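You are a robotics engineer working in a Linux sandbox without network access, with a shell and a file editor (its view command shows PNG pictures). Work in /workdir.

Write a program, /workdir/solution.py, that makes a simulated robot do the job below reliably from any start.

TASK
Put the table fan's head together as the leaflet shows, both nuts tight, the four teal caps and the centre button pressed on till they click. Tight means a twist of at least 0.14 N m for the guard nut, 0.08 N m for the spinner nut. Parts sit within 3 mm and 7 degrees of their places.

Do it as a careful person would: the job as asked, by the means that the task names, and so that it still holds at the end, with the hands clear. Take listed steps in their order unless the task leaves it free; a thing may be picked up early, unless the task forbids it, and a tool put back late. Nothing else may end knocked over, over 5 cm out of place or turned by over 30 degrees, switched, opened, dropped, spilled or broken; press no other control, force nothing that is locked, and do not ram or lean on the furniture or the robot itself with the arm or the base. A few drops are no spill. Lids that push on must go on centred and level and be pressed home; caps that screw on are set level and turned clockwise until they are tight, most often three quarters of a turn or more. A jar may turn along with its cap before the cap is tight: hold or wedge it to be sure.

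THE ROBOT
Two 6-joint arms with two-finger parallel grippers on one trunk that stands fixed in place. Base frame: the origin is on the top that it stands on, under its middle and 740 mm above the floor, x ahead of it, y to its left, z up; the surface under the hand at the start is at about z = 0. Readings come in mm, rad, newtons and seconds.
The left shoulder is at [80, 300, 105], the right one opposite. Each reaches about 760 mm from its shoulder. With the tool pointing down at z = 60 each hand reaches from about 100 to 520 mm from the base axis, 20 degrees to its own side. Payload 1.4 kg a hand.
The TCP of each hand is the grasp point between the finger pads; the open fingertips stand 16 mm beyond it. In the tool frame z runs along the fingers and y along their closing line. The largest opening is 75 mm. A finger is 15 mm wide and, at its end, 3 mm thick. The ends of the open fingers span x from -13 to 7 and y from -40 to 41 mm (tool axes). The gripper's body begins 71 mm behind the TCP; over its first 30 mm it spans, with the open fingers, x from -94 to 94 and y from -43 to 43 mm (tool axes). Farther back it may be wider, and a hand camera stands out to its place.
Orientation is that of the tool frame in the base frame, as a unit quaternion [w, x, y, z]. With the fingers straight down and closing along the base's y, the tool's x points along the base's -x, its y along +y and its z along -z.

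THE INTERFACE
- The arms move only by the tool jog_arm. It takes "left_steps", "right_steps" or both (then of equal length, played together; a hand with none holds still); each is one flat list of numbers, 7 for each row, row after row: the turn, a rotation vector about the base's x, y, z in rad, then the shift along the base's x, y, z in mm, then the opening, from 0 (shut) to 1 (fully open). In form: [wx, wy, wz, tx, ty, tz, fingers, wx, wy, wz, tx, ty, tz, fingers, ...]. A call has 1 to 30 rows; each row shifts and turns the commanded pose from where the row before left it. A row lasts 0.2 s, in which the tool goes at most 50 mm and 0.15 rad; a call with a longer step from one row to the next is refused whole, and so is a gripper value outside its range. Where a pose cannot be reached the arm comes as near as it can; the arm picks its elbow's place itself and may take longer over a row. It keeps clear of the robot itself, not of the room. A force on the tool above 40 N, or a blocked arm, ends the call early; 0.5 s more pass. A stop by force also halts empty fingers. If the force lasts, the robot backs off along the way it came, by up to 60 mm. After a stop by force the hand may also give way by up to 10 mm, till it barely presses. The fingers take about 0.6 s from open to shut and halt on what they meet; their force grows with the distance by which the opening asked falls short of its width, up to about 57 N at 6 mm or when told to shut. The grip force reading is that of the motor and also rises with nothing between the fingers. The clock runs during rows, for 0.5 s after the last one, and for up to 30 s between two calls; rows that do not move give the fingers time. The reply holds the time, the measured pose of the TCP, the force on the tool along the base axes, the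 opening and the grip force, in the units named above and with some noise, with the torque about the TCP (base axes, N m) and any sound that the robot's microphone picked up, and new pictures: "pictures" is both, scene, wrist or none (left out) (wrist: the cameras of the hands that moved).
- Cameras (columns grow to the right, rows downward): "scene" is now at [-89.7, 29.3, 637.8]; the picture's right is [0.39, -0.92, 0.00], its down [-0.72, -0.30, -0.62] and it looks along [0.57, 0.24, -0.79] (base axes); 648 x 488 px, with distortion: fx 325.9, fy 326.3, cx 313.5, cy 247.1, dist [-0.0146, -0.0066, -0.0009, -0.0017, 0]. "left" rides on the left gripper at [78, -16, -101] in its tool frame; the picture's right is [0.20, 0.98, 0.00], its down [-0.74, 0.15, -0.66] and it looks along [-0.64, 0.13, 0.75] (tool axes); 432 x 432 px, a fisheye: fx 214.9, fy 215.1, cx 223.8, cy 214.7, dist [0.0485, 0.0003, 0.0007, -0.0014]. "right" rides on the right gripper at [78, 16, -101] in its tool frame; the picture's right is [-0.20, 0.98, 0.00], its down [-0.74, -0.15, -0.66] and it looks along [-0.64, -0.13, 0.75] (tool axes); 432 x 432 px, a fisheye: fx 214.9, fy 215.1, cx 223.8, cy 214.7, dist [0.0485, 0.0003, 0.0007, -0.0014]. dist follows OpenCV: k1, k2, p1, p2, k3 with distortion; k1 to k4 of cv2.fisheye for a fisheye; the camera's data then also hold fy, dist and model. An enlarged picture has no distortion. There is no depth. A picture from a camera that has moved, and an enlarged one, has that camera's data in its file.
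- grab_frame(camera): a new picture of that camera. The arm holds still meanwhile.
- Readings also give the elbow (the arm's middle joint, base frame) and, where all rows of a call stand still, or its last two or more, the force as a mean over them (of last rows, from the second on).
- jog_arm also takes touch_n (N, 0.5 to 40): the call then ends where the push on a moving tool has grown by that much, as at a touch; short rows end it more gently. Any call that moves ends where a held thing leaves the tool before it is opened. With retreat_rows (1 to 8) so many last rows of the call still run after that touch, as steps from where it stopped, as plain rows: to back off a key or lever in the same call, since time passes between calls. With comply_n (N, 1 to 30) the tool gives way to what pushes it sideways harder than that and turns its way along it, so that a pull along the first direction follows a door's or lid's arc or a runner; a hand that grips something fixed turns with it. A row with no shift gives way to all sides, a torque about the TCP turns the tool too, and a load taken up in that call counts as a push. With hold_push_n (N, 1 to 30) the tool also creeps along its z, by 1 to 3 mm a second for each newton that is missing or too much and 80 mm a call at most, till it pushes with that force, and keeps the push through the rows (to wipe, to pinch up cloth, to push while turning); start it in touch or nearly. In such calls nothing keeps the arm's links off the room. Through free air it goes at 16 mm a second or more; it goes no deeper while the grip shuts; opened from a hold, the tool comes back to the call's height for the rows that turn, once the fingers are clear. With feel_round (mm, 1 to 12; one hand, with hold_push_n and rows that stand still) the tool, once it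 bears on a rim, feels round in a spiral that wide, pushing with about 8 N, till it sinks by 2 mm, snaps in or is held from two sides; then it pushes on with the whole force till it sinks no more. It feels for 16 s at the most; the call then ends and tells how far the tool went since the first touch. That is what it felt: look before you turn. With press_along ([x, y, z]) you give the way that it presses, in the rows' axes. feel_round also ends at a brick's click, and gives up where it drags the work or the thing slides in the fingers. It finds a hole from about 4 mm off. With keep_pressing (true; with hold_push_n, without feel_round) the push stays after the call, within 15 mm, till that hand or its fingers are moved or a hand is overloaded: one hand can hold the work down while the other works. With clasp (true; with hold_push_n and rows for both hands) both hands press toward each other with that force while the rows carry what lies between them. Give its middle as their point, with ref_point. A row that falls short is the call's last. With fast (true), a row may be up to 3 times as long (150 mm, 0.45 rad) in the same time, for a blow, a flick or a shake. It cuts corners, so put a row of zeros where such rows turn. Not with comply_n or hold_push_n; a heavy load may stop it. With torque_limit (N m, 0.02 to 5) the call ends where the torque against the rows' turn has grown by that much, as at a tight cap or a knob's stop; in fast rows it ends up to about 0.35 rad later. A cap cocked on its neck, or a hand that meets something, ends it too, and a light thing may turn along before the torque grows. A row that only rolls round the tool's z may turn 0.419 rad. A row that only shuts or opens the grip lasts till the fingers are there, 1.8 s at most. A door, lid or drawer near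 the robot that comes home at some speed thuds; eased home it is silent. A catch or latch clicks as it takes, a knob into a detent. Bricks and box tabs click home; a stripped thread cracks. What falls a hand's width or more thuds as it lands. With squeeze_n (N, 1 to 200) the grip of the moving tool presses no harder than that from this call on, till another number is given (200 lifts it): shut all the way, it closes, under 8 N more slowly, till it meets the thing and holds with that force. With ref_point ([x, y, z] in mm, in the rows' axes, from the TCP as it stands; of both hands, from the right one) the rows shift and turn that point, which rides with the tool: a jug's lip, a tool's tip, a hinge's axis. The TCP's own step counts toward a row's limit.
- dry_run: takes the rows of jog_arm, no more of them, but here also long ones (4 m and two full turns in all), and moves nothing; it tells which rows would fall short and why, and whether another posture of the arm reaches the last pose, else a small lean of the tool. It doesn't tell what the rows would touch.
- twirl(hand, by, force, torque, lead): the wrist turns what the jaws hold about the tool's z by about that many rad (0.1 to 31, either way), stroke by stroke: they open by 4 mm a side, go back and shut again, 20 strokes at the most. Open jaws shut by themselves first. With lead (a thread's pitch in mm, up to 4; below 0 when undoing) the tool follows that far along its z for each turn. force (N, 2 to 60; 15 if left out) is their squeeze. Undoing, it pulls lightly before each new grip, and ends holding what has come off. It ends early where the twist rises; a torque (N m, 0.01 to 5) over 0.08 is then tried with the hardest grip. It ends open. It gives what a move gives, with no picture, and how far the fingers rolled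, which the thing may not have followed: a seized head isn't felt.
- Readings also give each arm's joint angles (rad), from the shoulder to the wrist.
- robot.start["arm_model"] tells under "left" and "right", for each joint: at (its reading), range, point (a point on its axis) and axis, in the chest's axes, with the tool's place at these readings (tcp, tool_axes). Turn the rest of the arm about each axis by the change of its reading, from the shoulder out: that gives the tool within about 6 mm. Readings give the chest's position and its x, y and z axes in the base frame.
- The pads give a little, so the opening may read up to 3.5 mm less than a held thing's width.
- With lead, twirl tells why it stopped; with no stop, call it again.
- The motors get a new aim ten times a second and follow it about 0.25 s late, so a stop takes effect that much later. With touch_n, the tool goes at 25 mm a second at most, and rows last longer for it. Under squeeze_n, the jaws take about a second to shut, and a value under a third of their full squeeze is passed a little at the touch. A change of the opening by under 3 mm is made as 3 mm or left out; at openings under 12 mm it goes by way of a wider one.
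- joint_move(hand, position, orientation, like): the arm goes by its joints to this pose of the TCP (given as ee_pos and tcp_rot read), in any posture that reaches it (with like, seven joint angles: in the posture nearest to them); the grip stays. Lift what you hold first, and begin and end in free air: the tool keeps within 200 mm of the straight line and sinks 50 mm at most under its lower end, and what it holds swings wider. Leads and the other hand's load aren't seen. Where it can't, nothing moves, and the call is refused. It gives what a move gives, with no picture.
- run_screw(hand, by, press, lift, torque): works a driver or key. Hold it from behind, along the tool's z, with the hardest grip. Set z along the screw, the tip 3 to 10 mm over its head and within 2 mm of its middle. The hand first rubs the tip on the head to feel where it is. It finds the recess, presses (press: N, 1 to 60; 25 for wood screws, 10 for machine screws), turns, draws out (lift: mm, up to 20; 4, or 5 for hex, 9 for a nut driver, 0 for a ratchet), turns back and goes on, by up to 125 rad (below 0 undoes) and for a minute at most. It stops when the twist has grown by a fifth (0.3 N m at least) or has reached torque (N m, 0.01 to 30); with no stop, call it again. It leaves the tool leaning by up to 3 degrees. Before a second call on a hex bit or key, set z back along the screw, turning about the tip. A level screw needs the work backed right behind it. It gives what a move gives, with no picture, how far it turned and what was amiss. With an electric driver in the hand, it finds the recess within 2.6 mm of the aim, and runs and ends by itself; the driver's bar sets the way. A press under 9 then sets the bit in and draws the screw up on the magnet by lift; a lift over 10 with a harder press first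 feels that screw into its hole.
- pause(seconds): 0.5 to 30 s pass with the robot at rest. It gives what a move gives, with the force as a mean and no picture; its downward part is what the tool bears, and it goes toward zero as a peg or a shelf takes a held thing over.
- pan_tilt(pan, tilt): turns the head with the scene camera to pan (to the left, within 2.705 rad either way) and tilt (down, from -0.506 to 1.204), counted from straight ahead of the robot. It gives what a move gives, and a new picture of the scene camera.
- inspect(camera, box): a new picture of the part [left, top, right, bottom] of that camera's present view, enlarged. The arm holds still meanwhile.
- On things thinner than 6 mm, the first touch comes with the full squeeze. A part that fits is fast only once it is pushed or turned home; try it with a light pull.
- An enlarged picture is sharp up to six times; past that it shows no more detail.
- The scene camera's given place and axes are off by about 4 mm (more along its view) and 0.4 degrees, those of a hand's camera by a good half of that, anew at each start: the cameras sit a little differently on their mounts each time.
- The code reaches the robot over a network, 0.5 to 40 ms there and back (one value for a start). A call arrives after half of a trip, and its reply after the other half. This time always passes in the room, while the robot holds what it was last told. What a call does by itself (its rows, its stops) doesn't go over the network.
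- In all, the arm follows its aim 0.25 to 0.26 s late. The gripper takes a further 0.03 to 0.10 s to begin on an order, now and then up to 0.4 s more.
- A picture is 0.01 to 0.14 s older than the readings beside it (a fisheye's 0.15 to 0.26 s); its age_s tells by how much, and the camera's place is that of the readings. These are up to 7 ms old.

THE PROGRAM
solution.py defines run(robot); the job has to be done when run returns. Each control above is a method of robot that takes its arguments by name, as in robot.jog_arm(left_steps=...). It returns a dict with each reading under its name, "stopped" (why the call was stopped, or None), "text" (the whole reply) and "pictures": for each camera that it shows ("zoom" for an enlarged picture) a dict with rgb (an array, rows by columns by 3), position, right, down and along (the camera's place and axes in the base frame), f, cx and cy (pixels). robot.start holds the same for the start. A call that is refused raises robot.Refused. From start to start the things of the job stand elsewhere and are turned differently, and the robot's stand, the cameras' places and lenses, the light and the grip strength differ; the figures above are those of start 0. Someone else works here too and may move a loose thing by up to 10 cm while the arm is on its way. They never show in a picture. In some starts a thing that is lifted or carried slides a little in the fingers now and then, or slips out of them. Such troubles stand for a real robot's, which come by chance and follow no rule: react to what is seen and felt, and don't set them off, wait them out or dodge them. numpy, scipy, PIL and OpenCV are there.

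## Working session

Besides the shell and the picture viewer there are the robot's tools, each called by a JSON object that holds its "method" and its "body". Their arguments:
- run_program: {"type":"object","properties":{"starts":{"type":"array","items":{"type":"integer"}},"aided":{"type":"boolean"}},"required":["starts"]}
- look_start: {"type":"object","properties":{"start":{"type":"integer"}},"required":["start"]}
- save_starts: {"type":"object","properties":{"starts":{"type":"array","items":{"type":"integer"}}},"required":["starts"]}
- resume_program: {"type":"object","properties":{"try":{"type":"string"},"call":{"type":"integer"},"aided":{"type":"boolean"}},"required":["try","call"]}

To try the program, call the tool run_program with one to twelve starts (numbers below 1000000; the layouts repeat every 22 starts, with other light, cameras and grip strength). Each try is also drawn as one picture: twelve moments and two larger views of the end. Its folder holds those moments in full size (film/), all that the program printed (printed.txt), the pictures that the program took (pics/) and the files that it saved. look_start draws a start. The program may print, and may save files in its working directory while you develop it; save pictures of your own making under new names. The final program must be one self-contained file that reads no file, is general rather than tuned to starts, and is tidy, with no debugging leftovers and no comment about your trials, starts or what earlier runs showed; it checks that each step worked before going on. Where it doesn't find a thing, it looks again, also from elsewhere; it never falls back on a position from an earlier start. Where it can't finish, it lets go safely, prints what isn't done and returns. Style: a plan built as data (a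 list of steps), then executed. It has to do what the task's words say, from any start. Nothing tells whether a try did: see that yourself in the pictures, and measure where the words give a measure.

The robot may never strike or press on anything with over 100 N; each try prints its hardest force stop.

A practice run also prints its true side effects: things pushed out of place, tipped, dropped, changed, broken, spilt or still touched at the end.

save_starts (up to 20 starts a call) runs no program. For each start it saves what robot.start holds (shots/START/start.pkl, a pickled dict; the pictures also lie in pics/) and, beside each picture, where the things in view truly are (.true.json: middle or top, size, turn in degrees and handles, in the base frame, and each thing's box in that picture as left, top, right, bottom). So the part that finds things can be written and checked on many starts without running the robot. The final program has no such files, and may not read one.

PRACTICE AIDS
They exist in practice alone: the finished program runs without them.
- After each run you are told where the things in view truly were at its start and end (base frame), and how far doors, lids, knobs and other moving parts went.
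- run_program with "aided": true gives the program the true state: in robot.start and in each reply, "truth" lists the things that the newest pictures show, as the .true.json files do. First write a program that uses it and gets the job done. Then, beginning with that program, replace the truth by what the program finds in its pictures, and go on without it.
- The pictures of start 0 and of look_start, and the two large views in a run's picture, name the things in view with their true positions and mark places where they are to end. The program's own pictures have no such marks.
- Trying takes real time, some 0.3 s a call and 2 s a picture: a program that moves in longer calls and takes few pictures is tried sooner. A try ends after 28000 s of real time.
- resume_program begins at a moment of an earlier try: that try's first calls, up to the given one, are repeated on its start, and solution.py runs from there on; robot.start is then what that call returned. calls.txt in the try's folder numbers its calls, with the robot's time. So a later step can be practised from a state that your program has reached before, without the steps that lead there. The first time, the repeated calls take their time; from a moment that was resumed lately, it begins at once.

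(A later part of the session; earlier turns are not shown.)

View /workdir/pics/m.png

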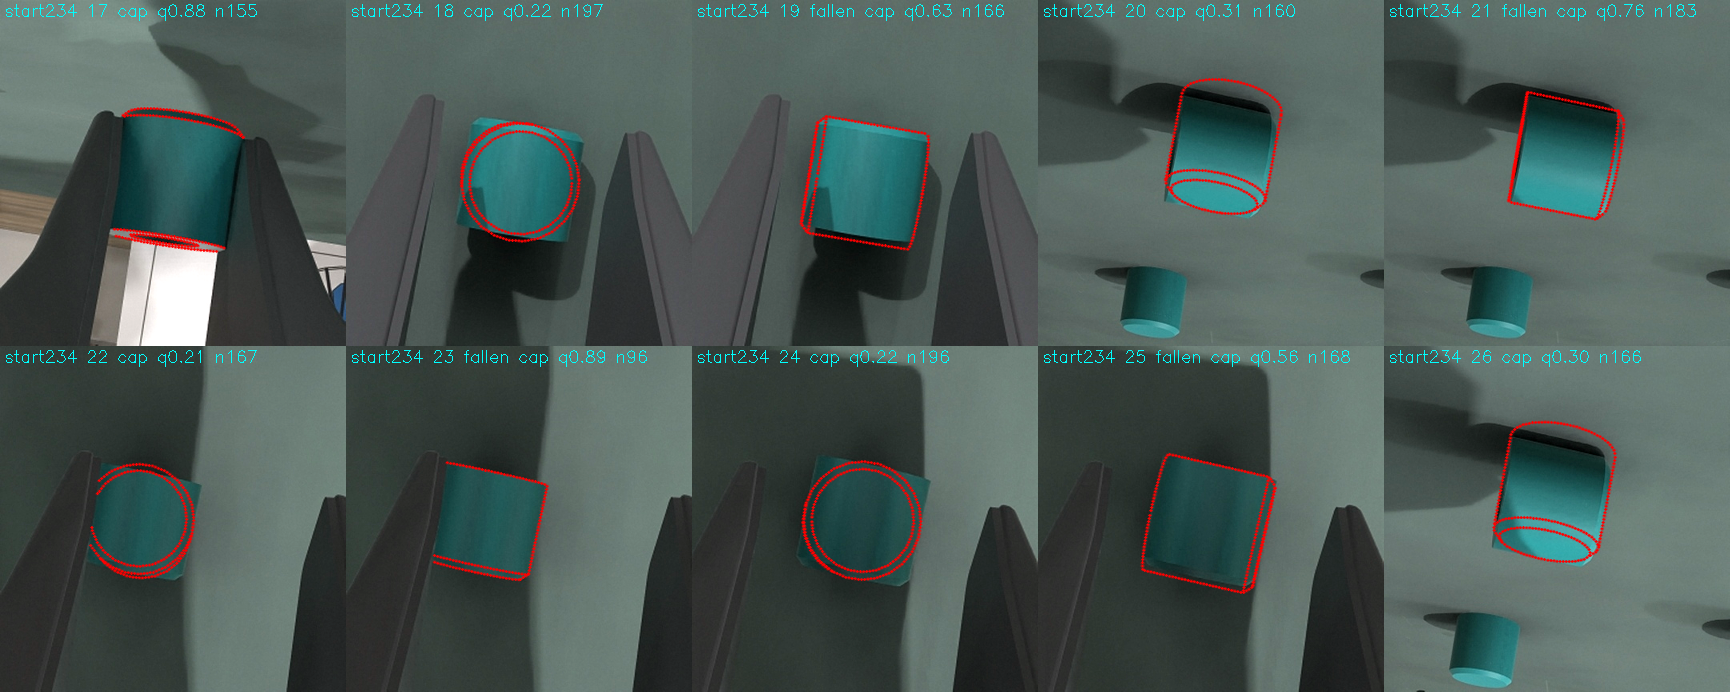

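```bash
cd /workdir/dev && wc -l *.py && cat h_bench.py
```

```text
   103 a_geom.py
    87 b_mesh.py
    98 base.py
   237 c_view.py
    43 cal1.py
    29 cal2.py
     4 cal3.py
    28 clean.py
  2249 clean_out.py
   140 d_parts.py
    16 dv.py
    27 e1.py
    19 e2.py
    30 e3.py
    15 e4.py
   137 e_arm.py
     4 ed.py
    18 f1.py
    41 f2.py
    45 f3.py
    30 f4.py
    13 f5.py
    20 f6.py
    22 f7.py
    42 f8.py
    16 f9.py
   182 f_hand.py
    15 full.py
   120 g_room.py
   107 g_spot.py
   233 h_bench.py
   149 h_find.py
   430 i_grip.py
   322 j_fit.py
    40 kin.py
    22 lay.py
    11 mont.py
    66 n_plan.py
    65 p1.py
    10 p2.py
    18 reach.py
    12 reach2.py
     8 scn.py
    17 t1.py
    12 t10.py
    17 t11.py
     7 t12.py
     9 t2.py
    22 t3.py
    19 t4.py
    24 t5.py
    20 t6.py
    25 t7.py
    22 t8.py
    31 t9.py
   303 tidy1.py
    55 tools.py
     6 u1.py
     6 u10.py
    22 u2.py
    10 u3.py
    16 u4.py
    42 u5.py
    13 u6.py
    18 u7.py
     9 u8.py
    18 u9.py
    17 v1.py
    14 v2.py
    18 v3.py
    12 v4.py
     9 v5.py
    14 v6.py
     7 v7.py
    12 v8.py
    15 v9.py
    21 w1.py
    28 w10.py
    13 w11.py
    12 w12.py
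    15 w2.py
    21 w3.py
     9 w4.py
    14 w5.py
    13 w6.py
    22 w7.py
    21 w8.py
    19 w9.py
    21 x1.py
    18 x2.py
    21 x3.py
    13 x4.py
    17 x5.py
    16 x6.py
    71 x7.py
    16 x8.py
    18 x9.py
    69 x_debug.py
     8 y1.py
    10 y2.py
  6690 total


# ---------------------------------------------------------------- looking and moving among the parts

FREE, FOREARM_RADIUS = 12.0, 56.0
RESTING = (6, 6, 1.5, 0.01, 0.01, 0.3)
TIPPED = (8, 8, 5, 0.2, 0.2, 0.3)


class Bench:
    """The hand among the parts."""

    def __init__(self, robot):
        self.robot, self.hand, self.bulk = robot, Hand(robot), HandBulk()
        self.arm, self.parts, self.housing = self.hand.arm, [], None
        self.held, self.in_hand, self.came_from = None, None, None

    def others(self, *left_out):
        return [part for part in self.parts if part is not self.held and part not in left_out]

    def moving_points(self):
        points = self.bulk.points(max(self.hand.opening, self.hand.width))
        if self.held:
            points = np.vstack([points, carry(self.in_hand, skin(self.held.kind.mesh, 9.0))])
        return points

    def forearm_room(self, joints, rings):
        """The clearance of the forearm and the wrist from the rings on the arm's own side."""
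        return clearance(self.arm.forearm(joints), rings[rings[:, 1] > OWN_SIDE], 30 + FOREARM_RADIUS) - FOREARM_RADIUS

    def room_along(self, path, points, rings):
        """The least clearance of the tool's points and the forearm, from the rings and the board, on a path of joints."""
        least = 30.0
        for start, end in zip(path, path[1:]):
            for joints in np.linspace(start, end, 2 + int(np.abs(end - start) @ [50, 50, 35, 20, 15, 10])):
                there = carry(self.arm.true_pose(joints), points)
                least = min(least, clearance(there, rings), there[:, 2].min() - BOARD, self.forearm_room(joints, rings))
        return least

    def allowed(self, path):
        """Whether the robot agrees to the path of joint readings."""
        shares = np.arange(0, 1, 1 / np.clip(28 // len(path), 1, 4))
        stops = [start + (end - start) * share for start, end in zip(path, path[1:]) for share in shares] + [path[-1]] * 2
        poses = [self.arm.read_pose(joints) for joints in stops]
        try:
            text = self.robot.dry_run(left_steps=self.hand.flat([gap(b, a) for a, b in zip(poses, poses[1:])]))["text"]
        except self.robot.Refused:
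            return False
        return "fall short" not in text

    def raised(self, tool, joints, height):
        """Joint readings with the fingertips at least that high, leaning more or drawn back where need be."""
        tip = carry(tool, TIP)
        if tip[2] >= height:
            return joints
        for more, back in ((0, 0), (5, 0), (10, 0), (15, 10), (10, 30), (20, 30), (10, 60), (25, 60), (15, 100)):
            point = np.r_[tip[:2], height] - back * heading(self.arm.bearing(tip))
            found = self.arm.solve(pose(point, tool[:3, :3] @ turn([0, -more * DEG, 0])) @ pose(-TIP), joints, 0.02)
            if found is not None:
                return found
        return None

    def rise(self, by):
        """Lifts the empty fingers straight up."""
        hand = self.hand
        path = [self.raised(hand.at, hand.joints, hand.tip[2] + by * share) for share in (0.5, 1.0)]
        hand.drive([joints for joints in path if joints is not None], 10.0, after=0)

    def arches(self, ends, points, rings, wanted):
        """Paths up, across and down between the ends, each with how far it falls short of the wanted clearance."""
        for height in (0, 60, 90, 120, 150, 175, 200, 230):
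            up, down = (self.raised(self.arm.true_pose(joints), joints, height) for joints in ends)
            if up is not None and down is not None:
                legs = zip(([ends[0], up], [up, down], [down, ends[1]]), (wanted[0], FREE, wanted[1]))
                lack = max((least - self.room_along(leg, points, rings)) / max(1.5, least - 3) for leg, least in legs)
                yield lack, [ends[0], up, down, ends[1]]

    def detours(self, ends, points, rings, wanted):
        """Paths between the ends, found by random steps from both; once in the open, they stay there."""
        trees, dice = [[([joints], least)] for joints, least in zip(ends, wanted)], np.random.default_rng(0)
        for count in range(1200):
            tree, other = trees[count % 2], trees[1 - count % 2]
            path, least = max((tree[k] for k in dice.integers(len(tree), size=2)), key=lambda branch: branch[1])
            tool = self.arm.true_pose(path[-1])
            step = dice.normal([0, 0, 1, 0, 0]) * dice.choice([0.4, 1.0]) * [30, 30, 25, 0.3, 0.1]
            azimuth, lean = stance_of(tool) + step[3:]
            goal = gripping(carry(tool, TIP) + step[:3], azimuth, np.clip(lean, 0, 65 * DEG))
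            joints = self.arm.solve(goal, path[-1], 0.02)
            if joints is not None and self.room_along([path[-1], joints], points, rings) >= least:
                path, least = path + [joints], np.clip(self.room_along([joints, joints], points, rings) - 1, least, FREE)
                tree.append((path, least))
                rest, also = other[dice.integers(len(other))]
                if min(least, also) == FREE and self.room_along([joints, rest[-1]], points, rings) >= FREE:
                    yield self.shortened((path + rest[::-1])[::1 - 2 * (count % 2)], points, rings)

    def shortened(self, path, points, rings):
        """The path without those corners that can be cut freely."""
        short = path[:1]
        for corner, beyond in zip(path[1:], path[2:]):
            if self.room_along([short[-1], beyond], points, rings) < FREE:
                short.append(corner)
        return short + path[-1:]

    def travel(self, goal):
        """Takes the hand to the goal over, or else round, whatever stands between."""
        ends = [self.hand.here(), self.arm.solve(goal, self.arm.home, -0.2)]
        if ends[1] is None:
            raise Trouble("a pose is out of reach")
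        points, rings = self.moving_points(), rings_of(self.others())
        rooms = [self.room_along([joints, joints], points, rings) for joints in ends]
        wanted = [min(FREE, room - 0.2 * abs(room) - 0.3) for room in (rooms[0], max(rooms[1], -2.0))]

        def paths():
            arches = []
            for lack, path in self.arches(ends, points, rings, wanted):
                arches.append((-lack, path))
                if lack <= 0:
                    yield path
            say('detour', [round(float(way[0]), 2) for way in arches])
            yield from itertools.islice(self.detours(ends, points, rings, wanted), 5)
            say('tight travel')
            yield from (path for merit, path in best_first(arches) if -1 < merit < 0)

        path = next(filter(self.allowed, paths()), None)
        if path is None:
            raise Trouble("no free way for the hand")
        self.hand.trim(0.5)
        self.hand.drive(path[1:], 12.0 if len(path) > 4 else 22.0 if self.held else 35.0, after=0)
        self.hand.rest()
        self.hand.trim(0.4)

    def screens(self, part):
        """The fingers and the parts that may hide some of this one from the camera."""
        eye, found = (self.hand.at @ self.hand.mount)[:3, 3], [self.hand.fingers()]
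        middle, size = part.ball
        for other in self.parts:
            centre, radius = other.ball
            share = np.clip((centre - eye) @ (middle - eye) / np.sum((middle - eye) ** 2), 0, 1)
            if other is not part and np.linalg.norm(eye + share * (middle - eye) - centre) < radius + share * size:
                found.append(other.screen)
        return found

    def sight(self, part, reach, sigma, guesses=None, level=False, view=None):
        """Fits the part, from the guessed poses, to an enlarged picture of where it is expected."""
        mesh = part.kind.mesh
        view = view or self.hand.zoom(carry(part.at, mesh.points), reach + 2)
        if view is None:
            return Fit(part.at, np.zeros((6, 6)), 0.0, 0), None
        screens, fresh = self.screens(part), not view.edge_maps
        fit = locate(view, mesh, guesses or [part.at], reach, sigma, screens, level)
        if part.kind.wire and part.host is None:
            fit = by_wires(view, part.kind, fit, sigma, screens)
        if fresh or not (part.fallen or part.kind is COVERED_GUARD and reach > 40): show(view, [(mesh, fit.at)], part.kind.name, fit, screens)
        return fit, view

    def sight_lying(self, part, reach, doubt=0.0):
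        """Finds a loose part within reach of where it is thought to lie; tells whether it did."""
        if part.fallen and part.kind.radius < 30:
            return self.sight_fallen(part, max(reach, 8))
        if part.kind is COVERED_GUARD and not part.tipped:
            return self.sight_covered(part)
        kind, look = part.kind, LOOKS[part.kind]
        standing = not part.tipped and part.place[2] < BOARD + 20
        if not standing:
            fit, _ = self.sight(part, reach, TIPPED)
        else:
            eye, middle = (self.hand.at @ self.hand.mount)[:3, 3], part.ball[0]
            moves = [(middle - eye) * (BOARD + foot - part.place[2]) / (middle - eye)[2] for foot in look.feet]
            guesses = [at for move in moves for at in turned(shifted(part.at, move), kind, 12)]
            fit, view = self.sight(part, reach, RESTING, guesses, level=True)
            if kind.period and view:
                fit, _ = self.sight(part, 1, RESTING, turned(fit.at, kind, 3), level=True, view=view)
            if part.fallen and view and fit.quality < look.trusted:
                guesses = [fit.at @ pose(rot=turn(tilt * DEG * heading(way * DEG)))
                           for tilt in (12, 24) for way in range(0, 360, 45)]
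                (fit, _), standing = self.sight(part, 10, TIPPED, guesses, view=view), False
        say(' lying', kind.name, f'{fit.quality:.2f}', fit.count, fit.at[:3, 3], gap(fit.at, part.at) * K6)
        if fit.quality < look.trusted + doubt or fit.count < 25 + kind.radius:
            return False
        part.at = upright(fit.at[:3, 3], yaw_of(fit.at)) if standing else fit.at
        return True

    def sight_covered(self, guard):
        """Finds the rear guard about its place, tipped by what lies on its far side; tells whether it did."""
        away, view, fits = self.arm.bearing(guard.place), None, []
        foot = guard.place - 40 * heading(away)
        guard.at = upright(foot + 25 * UP, away + 135 * DEG)
        for tilt, swing in itertools.product((12, 18, 24), range(-30, 31, 15)):
            tipped = pose(foot + 0.8 * tilt * UP, turn(heading(away + (swing + 90) * DEG) * tilt * DEG))
            guesses = [tipped @ upright((0, 0, 0), away + angle * DEG) for angle in range(95, 176, 10)]
            fit, view = self.sight(guard, 45, (15, 15, 8, 0.15, 0.15, 0.2), guesses, level=True, view=view)
            fits.append(fit)
        fits.sort(key=lambda found: -found.quality)
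        fit, _ = self.sight(guard, 5, TIPPED, [found.at for found in fits[:3]], view=view)
        say(' covered', [f'{f.quality:.2f}' for f in fits], f'{fit.quality:.2f}', fit.count, fit.at[:3, 3], tilt_of(fit.at) / DEG, yaw_of(fit.at) / DEG)
        guard.at = fit.at
        return fit.quality > LOOKS[guard.kind].trusted + 0.07 and fit.count > 25 + guard.kind.radius

    def sight_fallen(self, part, reach, doubt=0.0):
        """Finds a small part that may lie in any way within reach of its place; tells whether it did."""
        kind, middle, view, fits = part.kind, part.ball[0], None, []
        for tilt in (0, 25, 45, 65, 90, 115, 135, 180)[:5 if kind in (SPACER, GUARD_NUT) else None]:
            axes = [turn(heading(way) * tilt * DEG) for way in np.arange(16 if tilt % 180 else 1) * 22.5 * DEG]
            guesses = [at for rot in axes for at in turned(lying(kind, middle, rot), kind, 4)]
            fit, view = self.sight(part, reach, TIPPED, guesses, level=True, view=view)
            fits.append(fit)
        axis = part.at[:3, 2]
        fit = max(fits, key=lambda found: found.count * (found.quality - 0.33) * (1 + 0.08 * found.at[:3, 2] @ axis))
        say(' fallen', kind.name, [f'{tilt_of(f.at) / DEG:.0f}:{f.quality:.2f}' for f in fits], fit.count, fit.at[:3, 3])
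        if view: show(view, [(kind.mesh, fit.at)], 'fallen ' + kind.name, fit, self.screens(part))
        at, look = fit.at, LOOKS[kind]
        if fit.quality < look.trusted + doubt or fit.count < 25 or not look.has_hue(view, carry(at, kind.mesh.points)):
            return False
        if kind in (SPACER, GUARD_NUT) and at[2, 2] < 0:
            at = at @ pose(kind.height * UP, turn([math.pi, 0, 0]))
        part.at = at if tilt_of(at) > 10 * DEG else upright(at[:3, 3], yaw_of(at))
        return True


def best_first(ways):
    """Those pairs of a merit and a way that have a merit, sorted by it."""
    return sorted((way for way in ways if way[0] is not None), key=lambda way: -way[0])


def turned(at, kind, step):
    """The pose at all turns that look different, so close that the part's rim goes about step mm from one to the next."""
    count = math.ceil(kind.period * kind.radius / step) if kind.period else 1
    return [at @ upright((0, 0, 0), wrap(k / count, 1) * (kind.period or 0)) for k in range(count)]


def deepened(at, eye, shares):
    """The pose at several distances along the line of sight."""
    return [shifted(at, (at[:3, 3] - eye) * share) for share in shares]
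```

```bash
cd /workdir/dev && cat i_grip.py && cat x6.py
```

```text
# ---------------------------------------------------------------- taking parts and putting them down

HELD = (1.5, 1.5, 1.5, 0.04, 0.04, 0.04)
SLID = (5, 5, 5, 0.2, 0.2, 0.2)
LEANS = np.array([0, 8, 16, 22, 26, 30, 33, 37, 41, 45, 47, 49, 52, 55, 56.3, 57.5, 59, 61]) * DEG
OVERTURNED, TUMBLE_LEANS = 55 * DEG, np.array([-34, -22, 0, 22, 37, 48]) * DEG
NOSE, DRAW, GUARD_PULL = np.array([1.5, 0.0, 16.0]), 60.0, 155.0


class Grip:
    """Where the fingertips take a part (one of the points, in its frame), how wide it is there, and the best and the
    greatest lean at which it can be fitted.

    The fingers open by so much beyond that width to take the part, and to let go of it.
    """

    def __init__(self, points, width, lean, squeeze, spare=(14.0, 14.0), most=90):
        self.points, self.width, self.squeeze = np.array(points, float), width, squeeze
        self.lean, self.most = lean * DEG, most * DEG
        self.opening, self.parting = width + np.array(spare)


GRIPS = {
    REAR_GUARD: Grip([at + 36.7 * UP for at in PIN_PLACES], 6, 41, 200, (22, 22)),
    COVERED_GUARD: Grip([PIN_PLACES[0] * 0.95 + 39 * UP], 6, 41, 200, (18, 22)),
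    GUARD_NUT: Grip([(0, 0, 3.5)], 39, 30, 30),
    SPACER: Grip([(0, 0, 3)], 15, 30, 25),
    PROPELLER: Grip([(0, 0, 13), (0, 0, 15), (0, 0, 17)], 30, 33, 40),
    SPINNER_NUT: Grip([(0, 0, 3)], 25, 37, 30),
    FRONT_GUARD: Grip([(0, 0, 37.5)], 44, 33, 40),
    CAP: Grip([(0, 0, 9.4)], 15, 33, 25, (11, 6), 49),
    BUTTON: Grip([(0, 0, 9)], 34, 33, 35),
}


class Seat:
    """Where a part belongs on its host.

    On its way down the part passes gates (height over the seat, how closely it must be lined up there) with the push (N);
    it lies by itself at the height rest. turns are the angles at which it fits, if not at all; swing is how the hand
    had best be turned there.
    """

    def __init__(self, host, place, gates, rest=0.0, push=2.0, turns=(), swing=0.0):
        self.host, self.local, self.gates, self.rest, self.push = host, pose(place), gates, rest, push
        self.turns, self.swing, self.rise = np.array(turns) * DEG, swing * DEG, gates[0][0] + 8
        self.keyed, self.part, self.failures = bool(turns), None, 0

    @property
    def at(self):
        return self.host.at @ self.local

    def fitting(self, angle):
        """The angle nearest to this one at which the part fits."""
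        return angle - self.keyed * wrap(angle, 90 * DEG)

    def receive(self, part, height=0.0, angle=0.0):
        """From now on the part counts as sitting here, that high and turned by about the angle."""
        part.host, part.local = self.host, self.local @ upright(height * UP, self.fitting(angle))


def spot_seat(at, turns=()):
    """A seat on the bare board."""
    return Seat(Part(None, at), (0, 0, 0), [(6, 2.0)], turns=turns)


def awkwardness(at):
    """How far a part that is let go of in this pose is from standing upright; on its side it is half way there."""
    return np.interp(tilt_of(at) / DEG, (0, 30, 55, 90, 135, 180), (0, 20, 150, 80, 250, 170))


class Handler(Finder):
    """Takes parts and carries them."""

    def merit(self, tool, rise, points, rings, least=3.0, best_swing=0.0, margin=0.03):
        """How well the tool can stand here and rise; None if it cannot."""
        merit = 0.0
        for height in (rise, 0):
            joints = self.arm.solve(shifted(tool, height * UP), self.arm.home, margin)
            if joints is None or self.forearm_room(joints, rings) < FREE:
                return None
            merit += np.interp(self.arm.room(joints), (-0.25, 0.03, 0.25), (-12, 0, 3))
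        there, rings = carry(tool, points), rings[rings[:, 5] > carry(tool, TIP)[2] - 1]
        low = there[np.linalg.norm(there - carry(tool, TIP), axis=1) > 60, 2].min() - BOARD
        room = min(low, *(clearance(there + height * UP, rings, 12) for height in (0, 15, 30, 50, 75)))
        swing = wrap(stance_of(tool)[0] - self.arm.bearing(tool[:3, 3]))
        merit += 0.4 * (clearance(there, SHOULDER, 30) - 30)
        return merit + room - (4.5 if best_swing else 1.5) * abs(swing - best_swing) if room > least else None

    def set_ways(self, part, in_hand, seat):
        """The tool's poses that put a part on its seat, the best first, each with its merit.

        A part that is in the hand already needs less room to spare.
        """
        turns, ease = seat.turns, float(self.held is part)
        if not seat.keyed:
            straight = self.arm.bearing(seat.at[:3, 3]) - stance_of(seat.at @ inverse(in_hand))[0]
            turns = straight + np.arange(-75, 76, 7.5) * DEG
        rings = rings_of(self.others(part))
        points, rings = self.bulk.points(GRIPS[part.kind].parting), rings[rings[:, 5] > seat.at[2, 3] + 2]
        ways = []
        for tool in (seat.at @ upright((0, 0, 0), angle) @ inverse(in_hand) for angle in turns):
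            merit = self.merit(shifted(tool, seat.rest * UP), seat.rise - seat.rest, points, rings,
                               least=-1.8 - 2 * ease, best_swing=seat.swing, margin=-0.1 - 0.1 * ease)
            view = clearance(np.linspace(carry(tool, TIP), (tool @ self.hand.mount)[:3, 3], 30)[4:], rings, 4.0)
            if merit is not None and view > -4.5 - 3 * ease:
                ways.append((merit + 1.5 * (view - 4), tool))
        return best_first(ways)

    def grips(self, part, rings, leans=LEANS):
        """The tool's poses that take a part, the best first, each with its merit."""
        grip, ways = GRIPS[part.kind], []
        points = self.bulk.points(grip.opening)
        for point, higher in zip(carry(part.at, grip.points), grip.points[:, 2] - grip.points[0, 2]):
            if part.tipped:
                azimuths = math.atan2(part.at[1, 2], part.at[0, 2]) + np.array([0, math.pi])
            else:
                azimuths = self.arm.bearing(point) + np.arange(-75, 76, 15) * DEG
            for tool in (gripping(point, azimuth, lean) for azimuth in azimuths for lean in leans):
                merit = self.merit(tool, 8, points, rings, margin=-0.17)
                if merit is not None:
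                    lean = stance_of(inverse(part.at) @ tool)[1]
                    cost = (0.3 * abs(lean - grip.lean) + 3 * max(0, lean - grip.most)) / DEG + 1.5 * higher
                    ways.append((merit - cost, tool))
        return best_first(ways)

    def ways_to_take(self, part, seat):
        """The tool's poses that take the part so that it can be put on the seat, the best first, each with its merit."""
        ways, onward = [], {}
        for merit, tool in self.grips(part, rings_of(self.others(part))):
            in_part = inverse(part.at) @ tool
            key = len(onward) if seat.keyed else (round(stance_of(in_part)[1] / DEG), round(carry(in_part, TIP)[2]))
            if key not in onward:
                onward[key] = self.set_ways(part, inverse(in_part), seat)
            ways += [(merit + further, tool) for further, _ in onward[key][:1]]
        return best_first(ways)

    def first_allowed(self, ways):
        """The best of the ways to take a part that the robot agrees to, or None."""
        for _, tool in ways[:30]:
            low = self.arm.nearest(tool, self.arm.home)[0]
            high = self.raised(tool, low, 100)
            if high is not None and self.allowed([self.hand.here(), high, low]):
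                say('way', f'merit {_:.1f}', np.array(stance_of(tool)) / DEG, f'elbow {low[2]:.2f}', carry(tool, TIP))
                return tool
        return None

    def reach_for(self, part, tool):
        """Lowers the open fingers round the part by sight; tells whether it was where the tool's pose takes it."""
        hand, planned, tip = self.hand, part.at, carry(tool, TIP)
        point = min(GRIPS[part.kind].points, key=lambda point: np.linalg.norm(carry(planned, point) - tip))
        above = self.raised(tool, self.arm.nearest(tool, self.arm.home)[0], tip[2] + 32)
        if above is None:
            raise Trouble(f"no way to come down on the {part.kind.name}")
        hand.opening = GRIPS[part.kind].opening
        self.travel(self.arm.true_pose(above))
        for reach, rise in ((12, 15), (4, 0)):
            if not self.sight_lying(part, reach):
                self.rise(20)
                self.search(part)
                return False
            move = carry(part.at, point) - carry(planned, point)
            goal = shifted(tool, move + rise * UP)
            elsewhere = np.linalg.norm(move) > 8 or tilt_of(inverse(planned) @ part.at) > 15 * DEG
            if elsewhere or self.arm.nearest(goal, hand.joints)[1] > 0.1 + rise / 5:
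                return False
            hand.settle(goal, *((2.0, 3.0) if rise else (0.7, 1.0)))
        return True

    def close_on(self, part, tool):
        """Grips the part with the tool in that pose; tells whether it did."""
        hand, grip = self.hand, GRIPS[part.kind]
        if not self.reach_for(part, tool):
            return False
        state(self, ' down')
        hand.set_fingers(0, squeeze_n=grip.squeeze)
        state(self, ' shut')
        if abs(hand.width - grip.width + 1) > 3:
            hand.set_fingers(grip.opening)
            self.rise(22)
            return False
        if part.kind is SPACER and not part.fallen and part.place[2] > BOARD + PEG_SHOULDER / 2 and not self.all_of(PEG):
            self.parts.append(Part(PEG, pose(np.r_[part.place[:2], BOARD])))
        self.held, self.in_hand, self.came_from, part.fallen = part, inverse(hand.at) @ part.at, part.at, False
        self.check_grip()
        return True

    def pick_up(self, part, tool):
        """Grips the part with the tool in that pose and lifts it; tells whether it did."""
        if not self.close_on(part, tool):
            return False
        self.hand.glide(shifted(self.hand.at, 15 * UP), 6.0)
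        self.check_hold()
        return True

    def take(self, part, seat):
        """Takes the part and lifts it; where no grip suits the seat, the part is first put in a handier place or pose."""
        for _ in range(8):
            if tilt_of(part.at) > OVERTURNED:
                self.tumble(part)
            elif (tool := self.first_allowed(self.ways_to_take(part, seat))) is not None:
                if self.pick_up(part, tool):
                    return
            elif seat.host.kind is not None and self.grips(part, rings_of(self.others(part))):
                self.move_aside(part, seat)
            else:
                self.draw_out(part)
        raise Trouble(f"no way to take the {part.kind.name}")

    def has_hold(self):
        return self.held is not None and self.hand.width > 0.55 * GRIPS[self.held.kind].width - 1.5

    def check_grip(self):
        if not self.has_hold():
            raise Trouble(f"the {self.held.kind.name} is not between the fingers")

    def check_hold(self):
        """Finds how the held part sits in the fingers; gives the picture in which that showed."""
        part, hand = self.held, self.hand
        self.check_grip()
        part.at = hand.at @ self.in_hand
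        fit, view = self.sight(part, 3, HELD)
        if fit.quality < LOOKS[part.kind].trusted:
            guesses = [hand.at @ pose(TIP, turn([0, angle * DEG, 0])) @ pose(-TIP) @ self.in_hand
                       for angle in (0, -7, 7, -15, 15, -25, 25)]
            fit, view = max((fit, view), self.sight(part, 10, SLID, guesses), key=lambda found: found[0].quality)
        say(' held', f'{fit.quality:.2f}', gap(fit.at, part.at) * K6, hand.width)
        if fit.quality > 0.3:
            part.at, self.in_hand = fit.at, inverse(hand.at) @ fit.at
        return view

    def bring(self, seat):
        """Carries the held part to above its seat; gives the angle at which it is to go on."""
        for _, tool in self.set_ways(self.held, self.in_hand, seat)[:5]:
            above = shifted(tool, seat.rise * UP)
            if self.allowed([self.hand.here(), *(self.arm.nearest(goal, self.arm.home)[0] for goal in (above, tool))]):
                say('bring', np.array(stance_of(tool)) / DEG, self.arm.nearest(tool, self.arm.home)[0])
                self.travel(above)
                return yaw_of(inverse(seat.at) @ tool @ self.in_hand)
        raise Trouble(f"no way to set the {self.held.kind.name}")

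    def release(self):
        """Opens the fingers and lifts them off."""
        part, hand = self.held, self.hand
        part.at, self.held = hand.at @ self.in_hand, None
        hand.set_fingers(GRIPS[part.kind].parting)
        state(self, ' open')
        self.rise(22)

    def is_handy(self, part, others):
        """Whether the part can be taken well from where it lies, even with the guards on."""
        cage = Part(CAGE, pose(REAR_GUARD_FOOT * UP), self.housing)
        if np.linalg.norm((part.place - cage.place)[:2]) < CAGE.radius + part.kind.radius + 3:
            return False
        ways = self.grips(part, rings_of(others + [cage]), LEANS[4:10])
        return bool(ways) and ways[0][0] > 7

    def suits(self, part, spot, seat):
        """Whether the part can be put on the spot, and taken from there well, also for the seat if one is given."""
        if not (self.set_ways(part, self.in_hand, spot) if self.held is part else self.ways_to_take(part, spot)):
            return False
        if part.kind.radius > 60:
            return True
        before, part.at = part.at, spot.at
        handy = self.is_handy(part, self.others(part)) and (seat is None or self.ways_to_take(part, seat))
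        part.at = before
        return bool(handy)

    def bare_places(self, part):
        """Places on the bare board with room for the part, the nearest and the roomiest first."""
        radius = part.kind.radius
        bare = band_mean(self.bare.astype(np.float32), 0, min(radius, 40) + 12) > 0.97
        distance = np.linalg.norm(GRID - self.arm.pivots[0, :2], axis=-1)
        places = GRID[bare & (distance > 270) & (distance < 600)][::7]
        taken = [(other.place[:2], 115 if other is self.housing else other.kind.radius) for other in self.others(part)]
        room = np.min([np.linalg.norm(places - middle, axis=1) - radius - size for middle, size in taken], 0)
        origin = self.came_from if self.held is part else part.at
        cost = np.linalg.norm(places - origin[:2, 3], axis=1) - 6 * np.minimum(room, 32)
        tried = []
        for place in places[room > 12][np.argsort(cost[room > 12])]:
            if len(tried) < 25 and all(np.linalg.norm(place - before) > 25 + 2 * len(tried) for before in tried):
                tried.append(place)
                yield np.r_[place, BOARD]

    def free_spot(self, part, seat):
        """A seat on the bare board that suits the part: for a big one, the place that it came from."""
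        if part.kind.radius > 60 and self.held is part:
            return spot_seat(upright(np.r_[self.came_from[:2, 3], BOARD], yaw_of(self.came_from)), (0,))
        for place in self.bare_places(part):
            if self.suits(part, spot := spot_seat(pose(place)), seat):
                return spot
        raise Trouble(f"no room on the board for the {part.kind.name}")

    def lay_down(self, tool):
        """Lowers the held part onto the board, with the tool in that pose, and lets go of it."""
        part, hand = self.held, self.hand
        hand.settle(shifted(tool, 4 * UP), 2.0, 1.5)
        tool[:2, 3] = hand.at[:2, 3]
        hand.follow([tool, tool], 3.0, [0, 0.7])
        state(self, ' put')
        self.release()
        if not self.sight_lying(part, 8):
            part.fallen = True
            self.search(part)

    def lay_down_fallen(self, tool):
        """Carries the held part to that pose of the tool and lays it down there, though it is not upright."""
        self.travel(shifted(tool, 14 * UP))
        self.held.fallen = True
        self.lay_down(tool)

    def move_aside(self, part, seat=None):
        spot = self.free_spot(part, seat)
        say('aside', part.kind.name, part.place, spot.at[:3, 3])
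        if self.held is not part:
            self.take(part, spot)
        angle = self.bring(spot)
        self.check_hold()
        self.lay_down(spot.at @ upright((0, 0, 0), angle) @ inverse(self.in_hand))

    def turning_place(self, part, points, rings):
        """A bare place for the part, and an azimuth at which the hand can lean far both ways there."""
        places = (*self.bare_places(part), np.r_[part.ball[0][:2], BOARD])
        for most, place in itertools.product(TUMBLE_LEANS[:-3:-1], places):
            ways = []
            for azimuth in self.arm.bearing(place) + np.arange(-90, 91, 15) * DEG:
                tools = [gripping(place + 7 * UP, azimuth, lean, PAD) for lean in (TUMBLE_LEANS[0], most)]
                merits = [self.merit(tool, 35, points, rings) for tool in tools]
                ways.append((None if None in merits else sum(merits), azimuth))
            if best_first(ways) and self.is_handy(Part(part.kind, pose(place)), self.others(part)):
                return place, best_first(ways)[0][1]
        raise Trouble(f"no room on the board to turn the {part.kind.name} over")

    def tumble(self, part):
        """Takes a part that has fallen over and lays it down again, turned toward upright by up to a quarter turn."""
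        points, rings = self.bulk.points(GRIPS[part.kind].opening), rings_of(self.others(part))
        place, facing = self.turning_place(part, points, rings)
        on_end = abs(part.at[2, 2]) > 0.985
        azimuths = math.atan2(part.at[1, 2], part.at[0, 2]) + np.arange(0, 360, 15 if on_end else 180) * DEG
        ways = []
        for tool in (gripping(part.ball[0], azimuth, lean, PAD) for azimuth in azimuths for lean in TUMBLE_LEANS):
            if (merit := self.merit(tool, 8, points, rings, margin=-0.17)) is not None:
                ends = [pose(rot=leaning(0, lean)) @ inverse(tool) @ part.at for lean in TUMBLE_LEANS]
                ways.append((merit - min(map(awkwardness, ends)), tool))
        tool = self.first_allowed(best_first(ways))
        if tool is None:
            self.draw_out(part)
        elif self.pick_up(part, tool):
            leans = np.arange(-34, 58, 2) * DEG
            ends = [lying(part.kind, place, leaning(facing, lean) @ self.in_hand[:3, :3]) for lean in leans]
            for tool in (at @ inverse(self.in_hand) for at in sorted(ends, key=awkwardness)):
                if self.merit(tool, 14, points, rings) is not None:
                    say('tumble', place, np.array(stance_of(tool)) / DEG, tilt_of(tool @ self.in_hand) / DEG)
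                    return self.lay_down_fallen(tool)
            raise Trouble(f"no way to lay the {part.kind.name} down")

    def ways_to_draw(self, part):
        """Poses in which the shut hand, on its side, hooks behind the part or bears on it: the best first, with pulls."""
        points, rings, ways = self.bulk.points(0.0), rings_of(self.others(part)), []
        top = np.r_[part.ball[0][:2], part.rings()[:, 5].max()]
        azimuths, hook = self.arm.bearing(top) + np.arange(-90, 91, 15) * DEG, min(part.kind.radius, 17) + 4
        for azimuth, lean, roll, behind in itertools.product(azimuths, (45, 55), (-90, -60, 60, 90), (hook, 0)):
            out = -heading(azimuth)
            tool = pose(top - behind * out, leaning(azimuth, lean * DEG) @ turn([0, 0, roll * DEG])) @ pose(-NOSE)
            path = [self.arm.solve(shifted(tool, back * out + up * UP), self.arm.home, -0.1)
                    for back, up in ((DRAW, 10), (0, 8), (0, 0), (DRAW, 0))]
            if all(joints is not None for joints in path) and (room := self.room_along(path, points, rings)) > 2:
                track = np.r_[top[:2], BOARD + 5] + np.linspace(15, 55, 5)[:, None] * out
                end = track[-1, :2]
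                gain = min(math.dist(end, self.housing.place[:2]), 140) - max(math.dist(end, self.arm.pivots[0, :2]), 600)
                bare = self.bare[np.linalg.norm(GRID - end, axis=-1) < 30].mean()
                room += min(clearance(track, rings, 90) - part.kind.radius, 5)
                ways.append((room + 0.3 * gain + 40 * bare + 15 * (behind > 0), (tool, DRAW * out, path)))
        return ((tool, pull) for _, (tool, pull, path) in best_first(ways)[:6] if self.allowed([self.hand.here(), *path]))

    def draw_out(self, part):
        """Draws a part that no grip reaches over the board, out from under the guard or nearer to the arm."""
        hand, planned = self.hand, part.ball[0]
        tool, pull = next(self.ways_to_draw(part), (None, None))
        if tool is None or planned[2] > BOARD + 30:
            self.search(part)
            raise Trouble(f"no way to get at the {part.kind.name}")
        say('draw', part.kind.name, part.place, pull, carry(tool, NOSE), tool[:3, :3].ravel())
        hand.opening = 0.0
        self.travel(away := shifted(tool, pull + 10 * UP))
        hand.settle(shifted(tool, pull / 2 + 10 * UP), 2.0, 2.0)
        if self.sight_lying(part, 12) and np.linalg.norm(part.ball[0] - planned) < 15:
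            tool = shifted(tool, part.ball[0] - planned)
            hand.settle(shifted(tool, 7 * UP), 1.5, 1.5)
            state(self, ' over')
            hand.sink(shifted(tool, -4 * UP), 1.0)
            state(self, ' on')
            hand.follow([shifted(hand.at, share * pull) for share in (0.25, 0.5, 0.75, 1.0)], 3.0, [0.7] * 4)
            state(self, ' drawn')
            part.at = shifted(part.at, 0.6 * pull)
            hand.ease()
            hand.glide(shifted(hand.at, 14 * UP), 4.0)
        hand.glide(away, 6.0)
        part.fallen = True
        self.search(part)

    def clear_the_way(self):
        """Moves those parts aside that the guards would put out of reach."""
        for part in list(self.parts):
            near = np.linalg.norm((part.place - self.housing.place)[:2]) < 160
            small = part.kind in (GUARD_NUT, SPINNER_NUT, SPACER, CAP, BUTTON)
            if near and small and not self.is_handy(part, [self.housing]):
                self.move_aside(part)

    def uncover(self):
        """Where something lies on the rear guard, draws that out from under it by a pin and keeps it in the fingers."""
        hand = self.hand
        for guard in self.all_of(COVERED_GUARD):
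            if self.held is not guard:
                tool = self.first_allowed(self.grips(guard, rings_of(self.others(guard))))
                if tool is None or not self.close_on(guard, tool):
                    raise Trouble("no hold on the covered guard")
            start, middle = self.came_from @ inverse(self.in_hand), carry(self.came_from, UP * guard.kind.height / 2)
            pulls = [-GUARD_PULL * heading(self.arm.bearing(middle) + swing * DEG) for swing in range(-30, 31, 2)]
            pull = max(pulls, key=lambda by: min(math.dist((middle + by)[:2], other.place[:2]) - other.kind.radius
                                                 for other in self.others()))
            say('pull', pull)
            hand.glide(shifted(start, pull), 5.0)
            self.check_hold()
            self.came_from = guard.at
            hand.glide(shifted(hand.at, 15 * UP), 3.0)
            self.check_hold()
            guard.kind = REAR_GUARD

_lay = Handler.lay_down
def lay_down(self, tool):
    if not hasattr(self, 'once'):
        self.once = 1; raise Trouble('injected')
    _lay(self, tool)
Handler.lay_down = lay_down
def run(robot):
    try:
        b, step = restore(robot, '072_start234', 660)
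        part = b.held; b.recover()
        cage = b.all_of(CAGE)[0]; cage.kind = REAR_GUARD; b.parts.append(Part(FRONT_GUARD, np.eye(4))); steps = assembly(b); b.parts.pop(); cage.kind = CAGE
        k = [s[0] for s in steps].index(step); steps[k][2].part = part
        print(execute(b, steps[k:k + 1]))
        execute(b, [("withdraw", b.withdraw)])
    except Exception: print(traceback.format_exc()[-900:])
```

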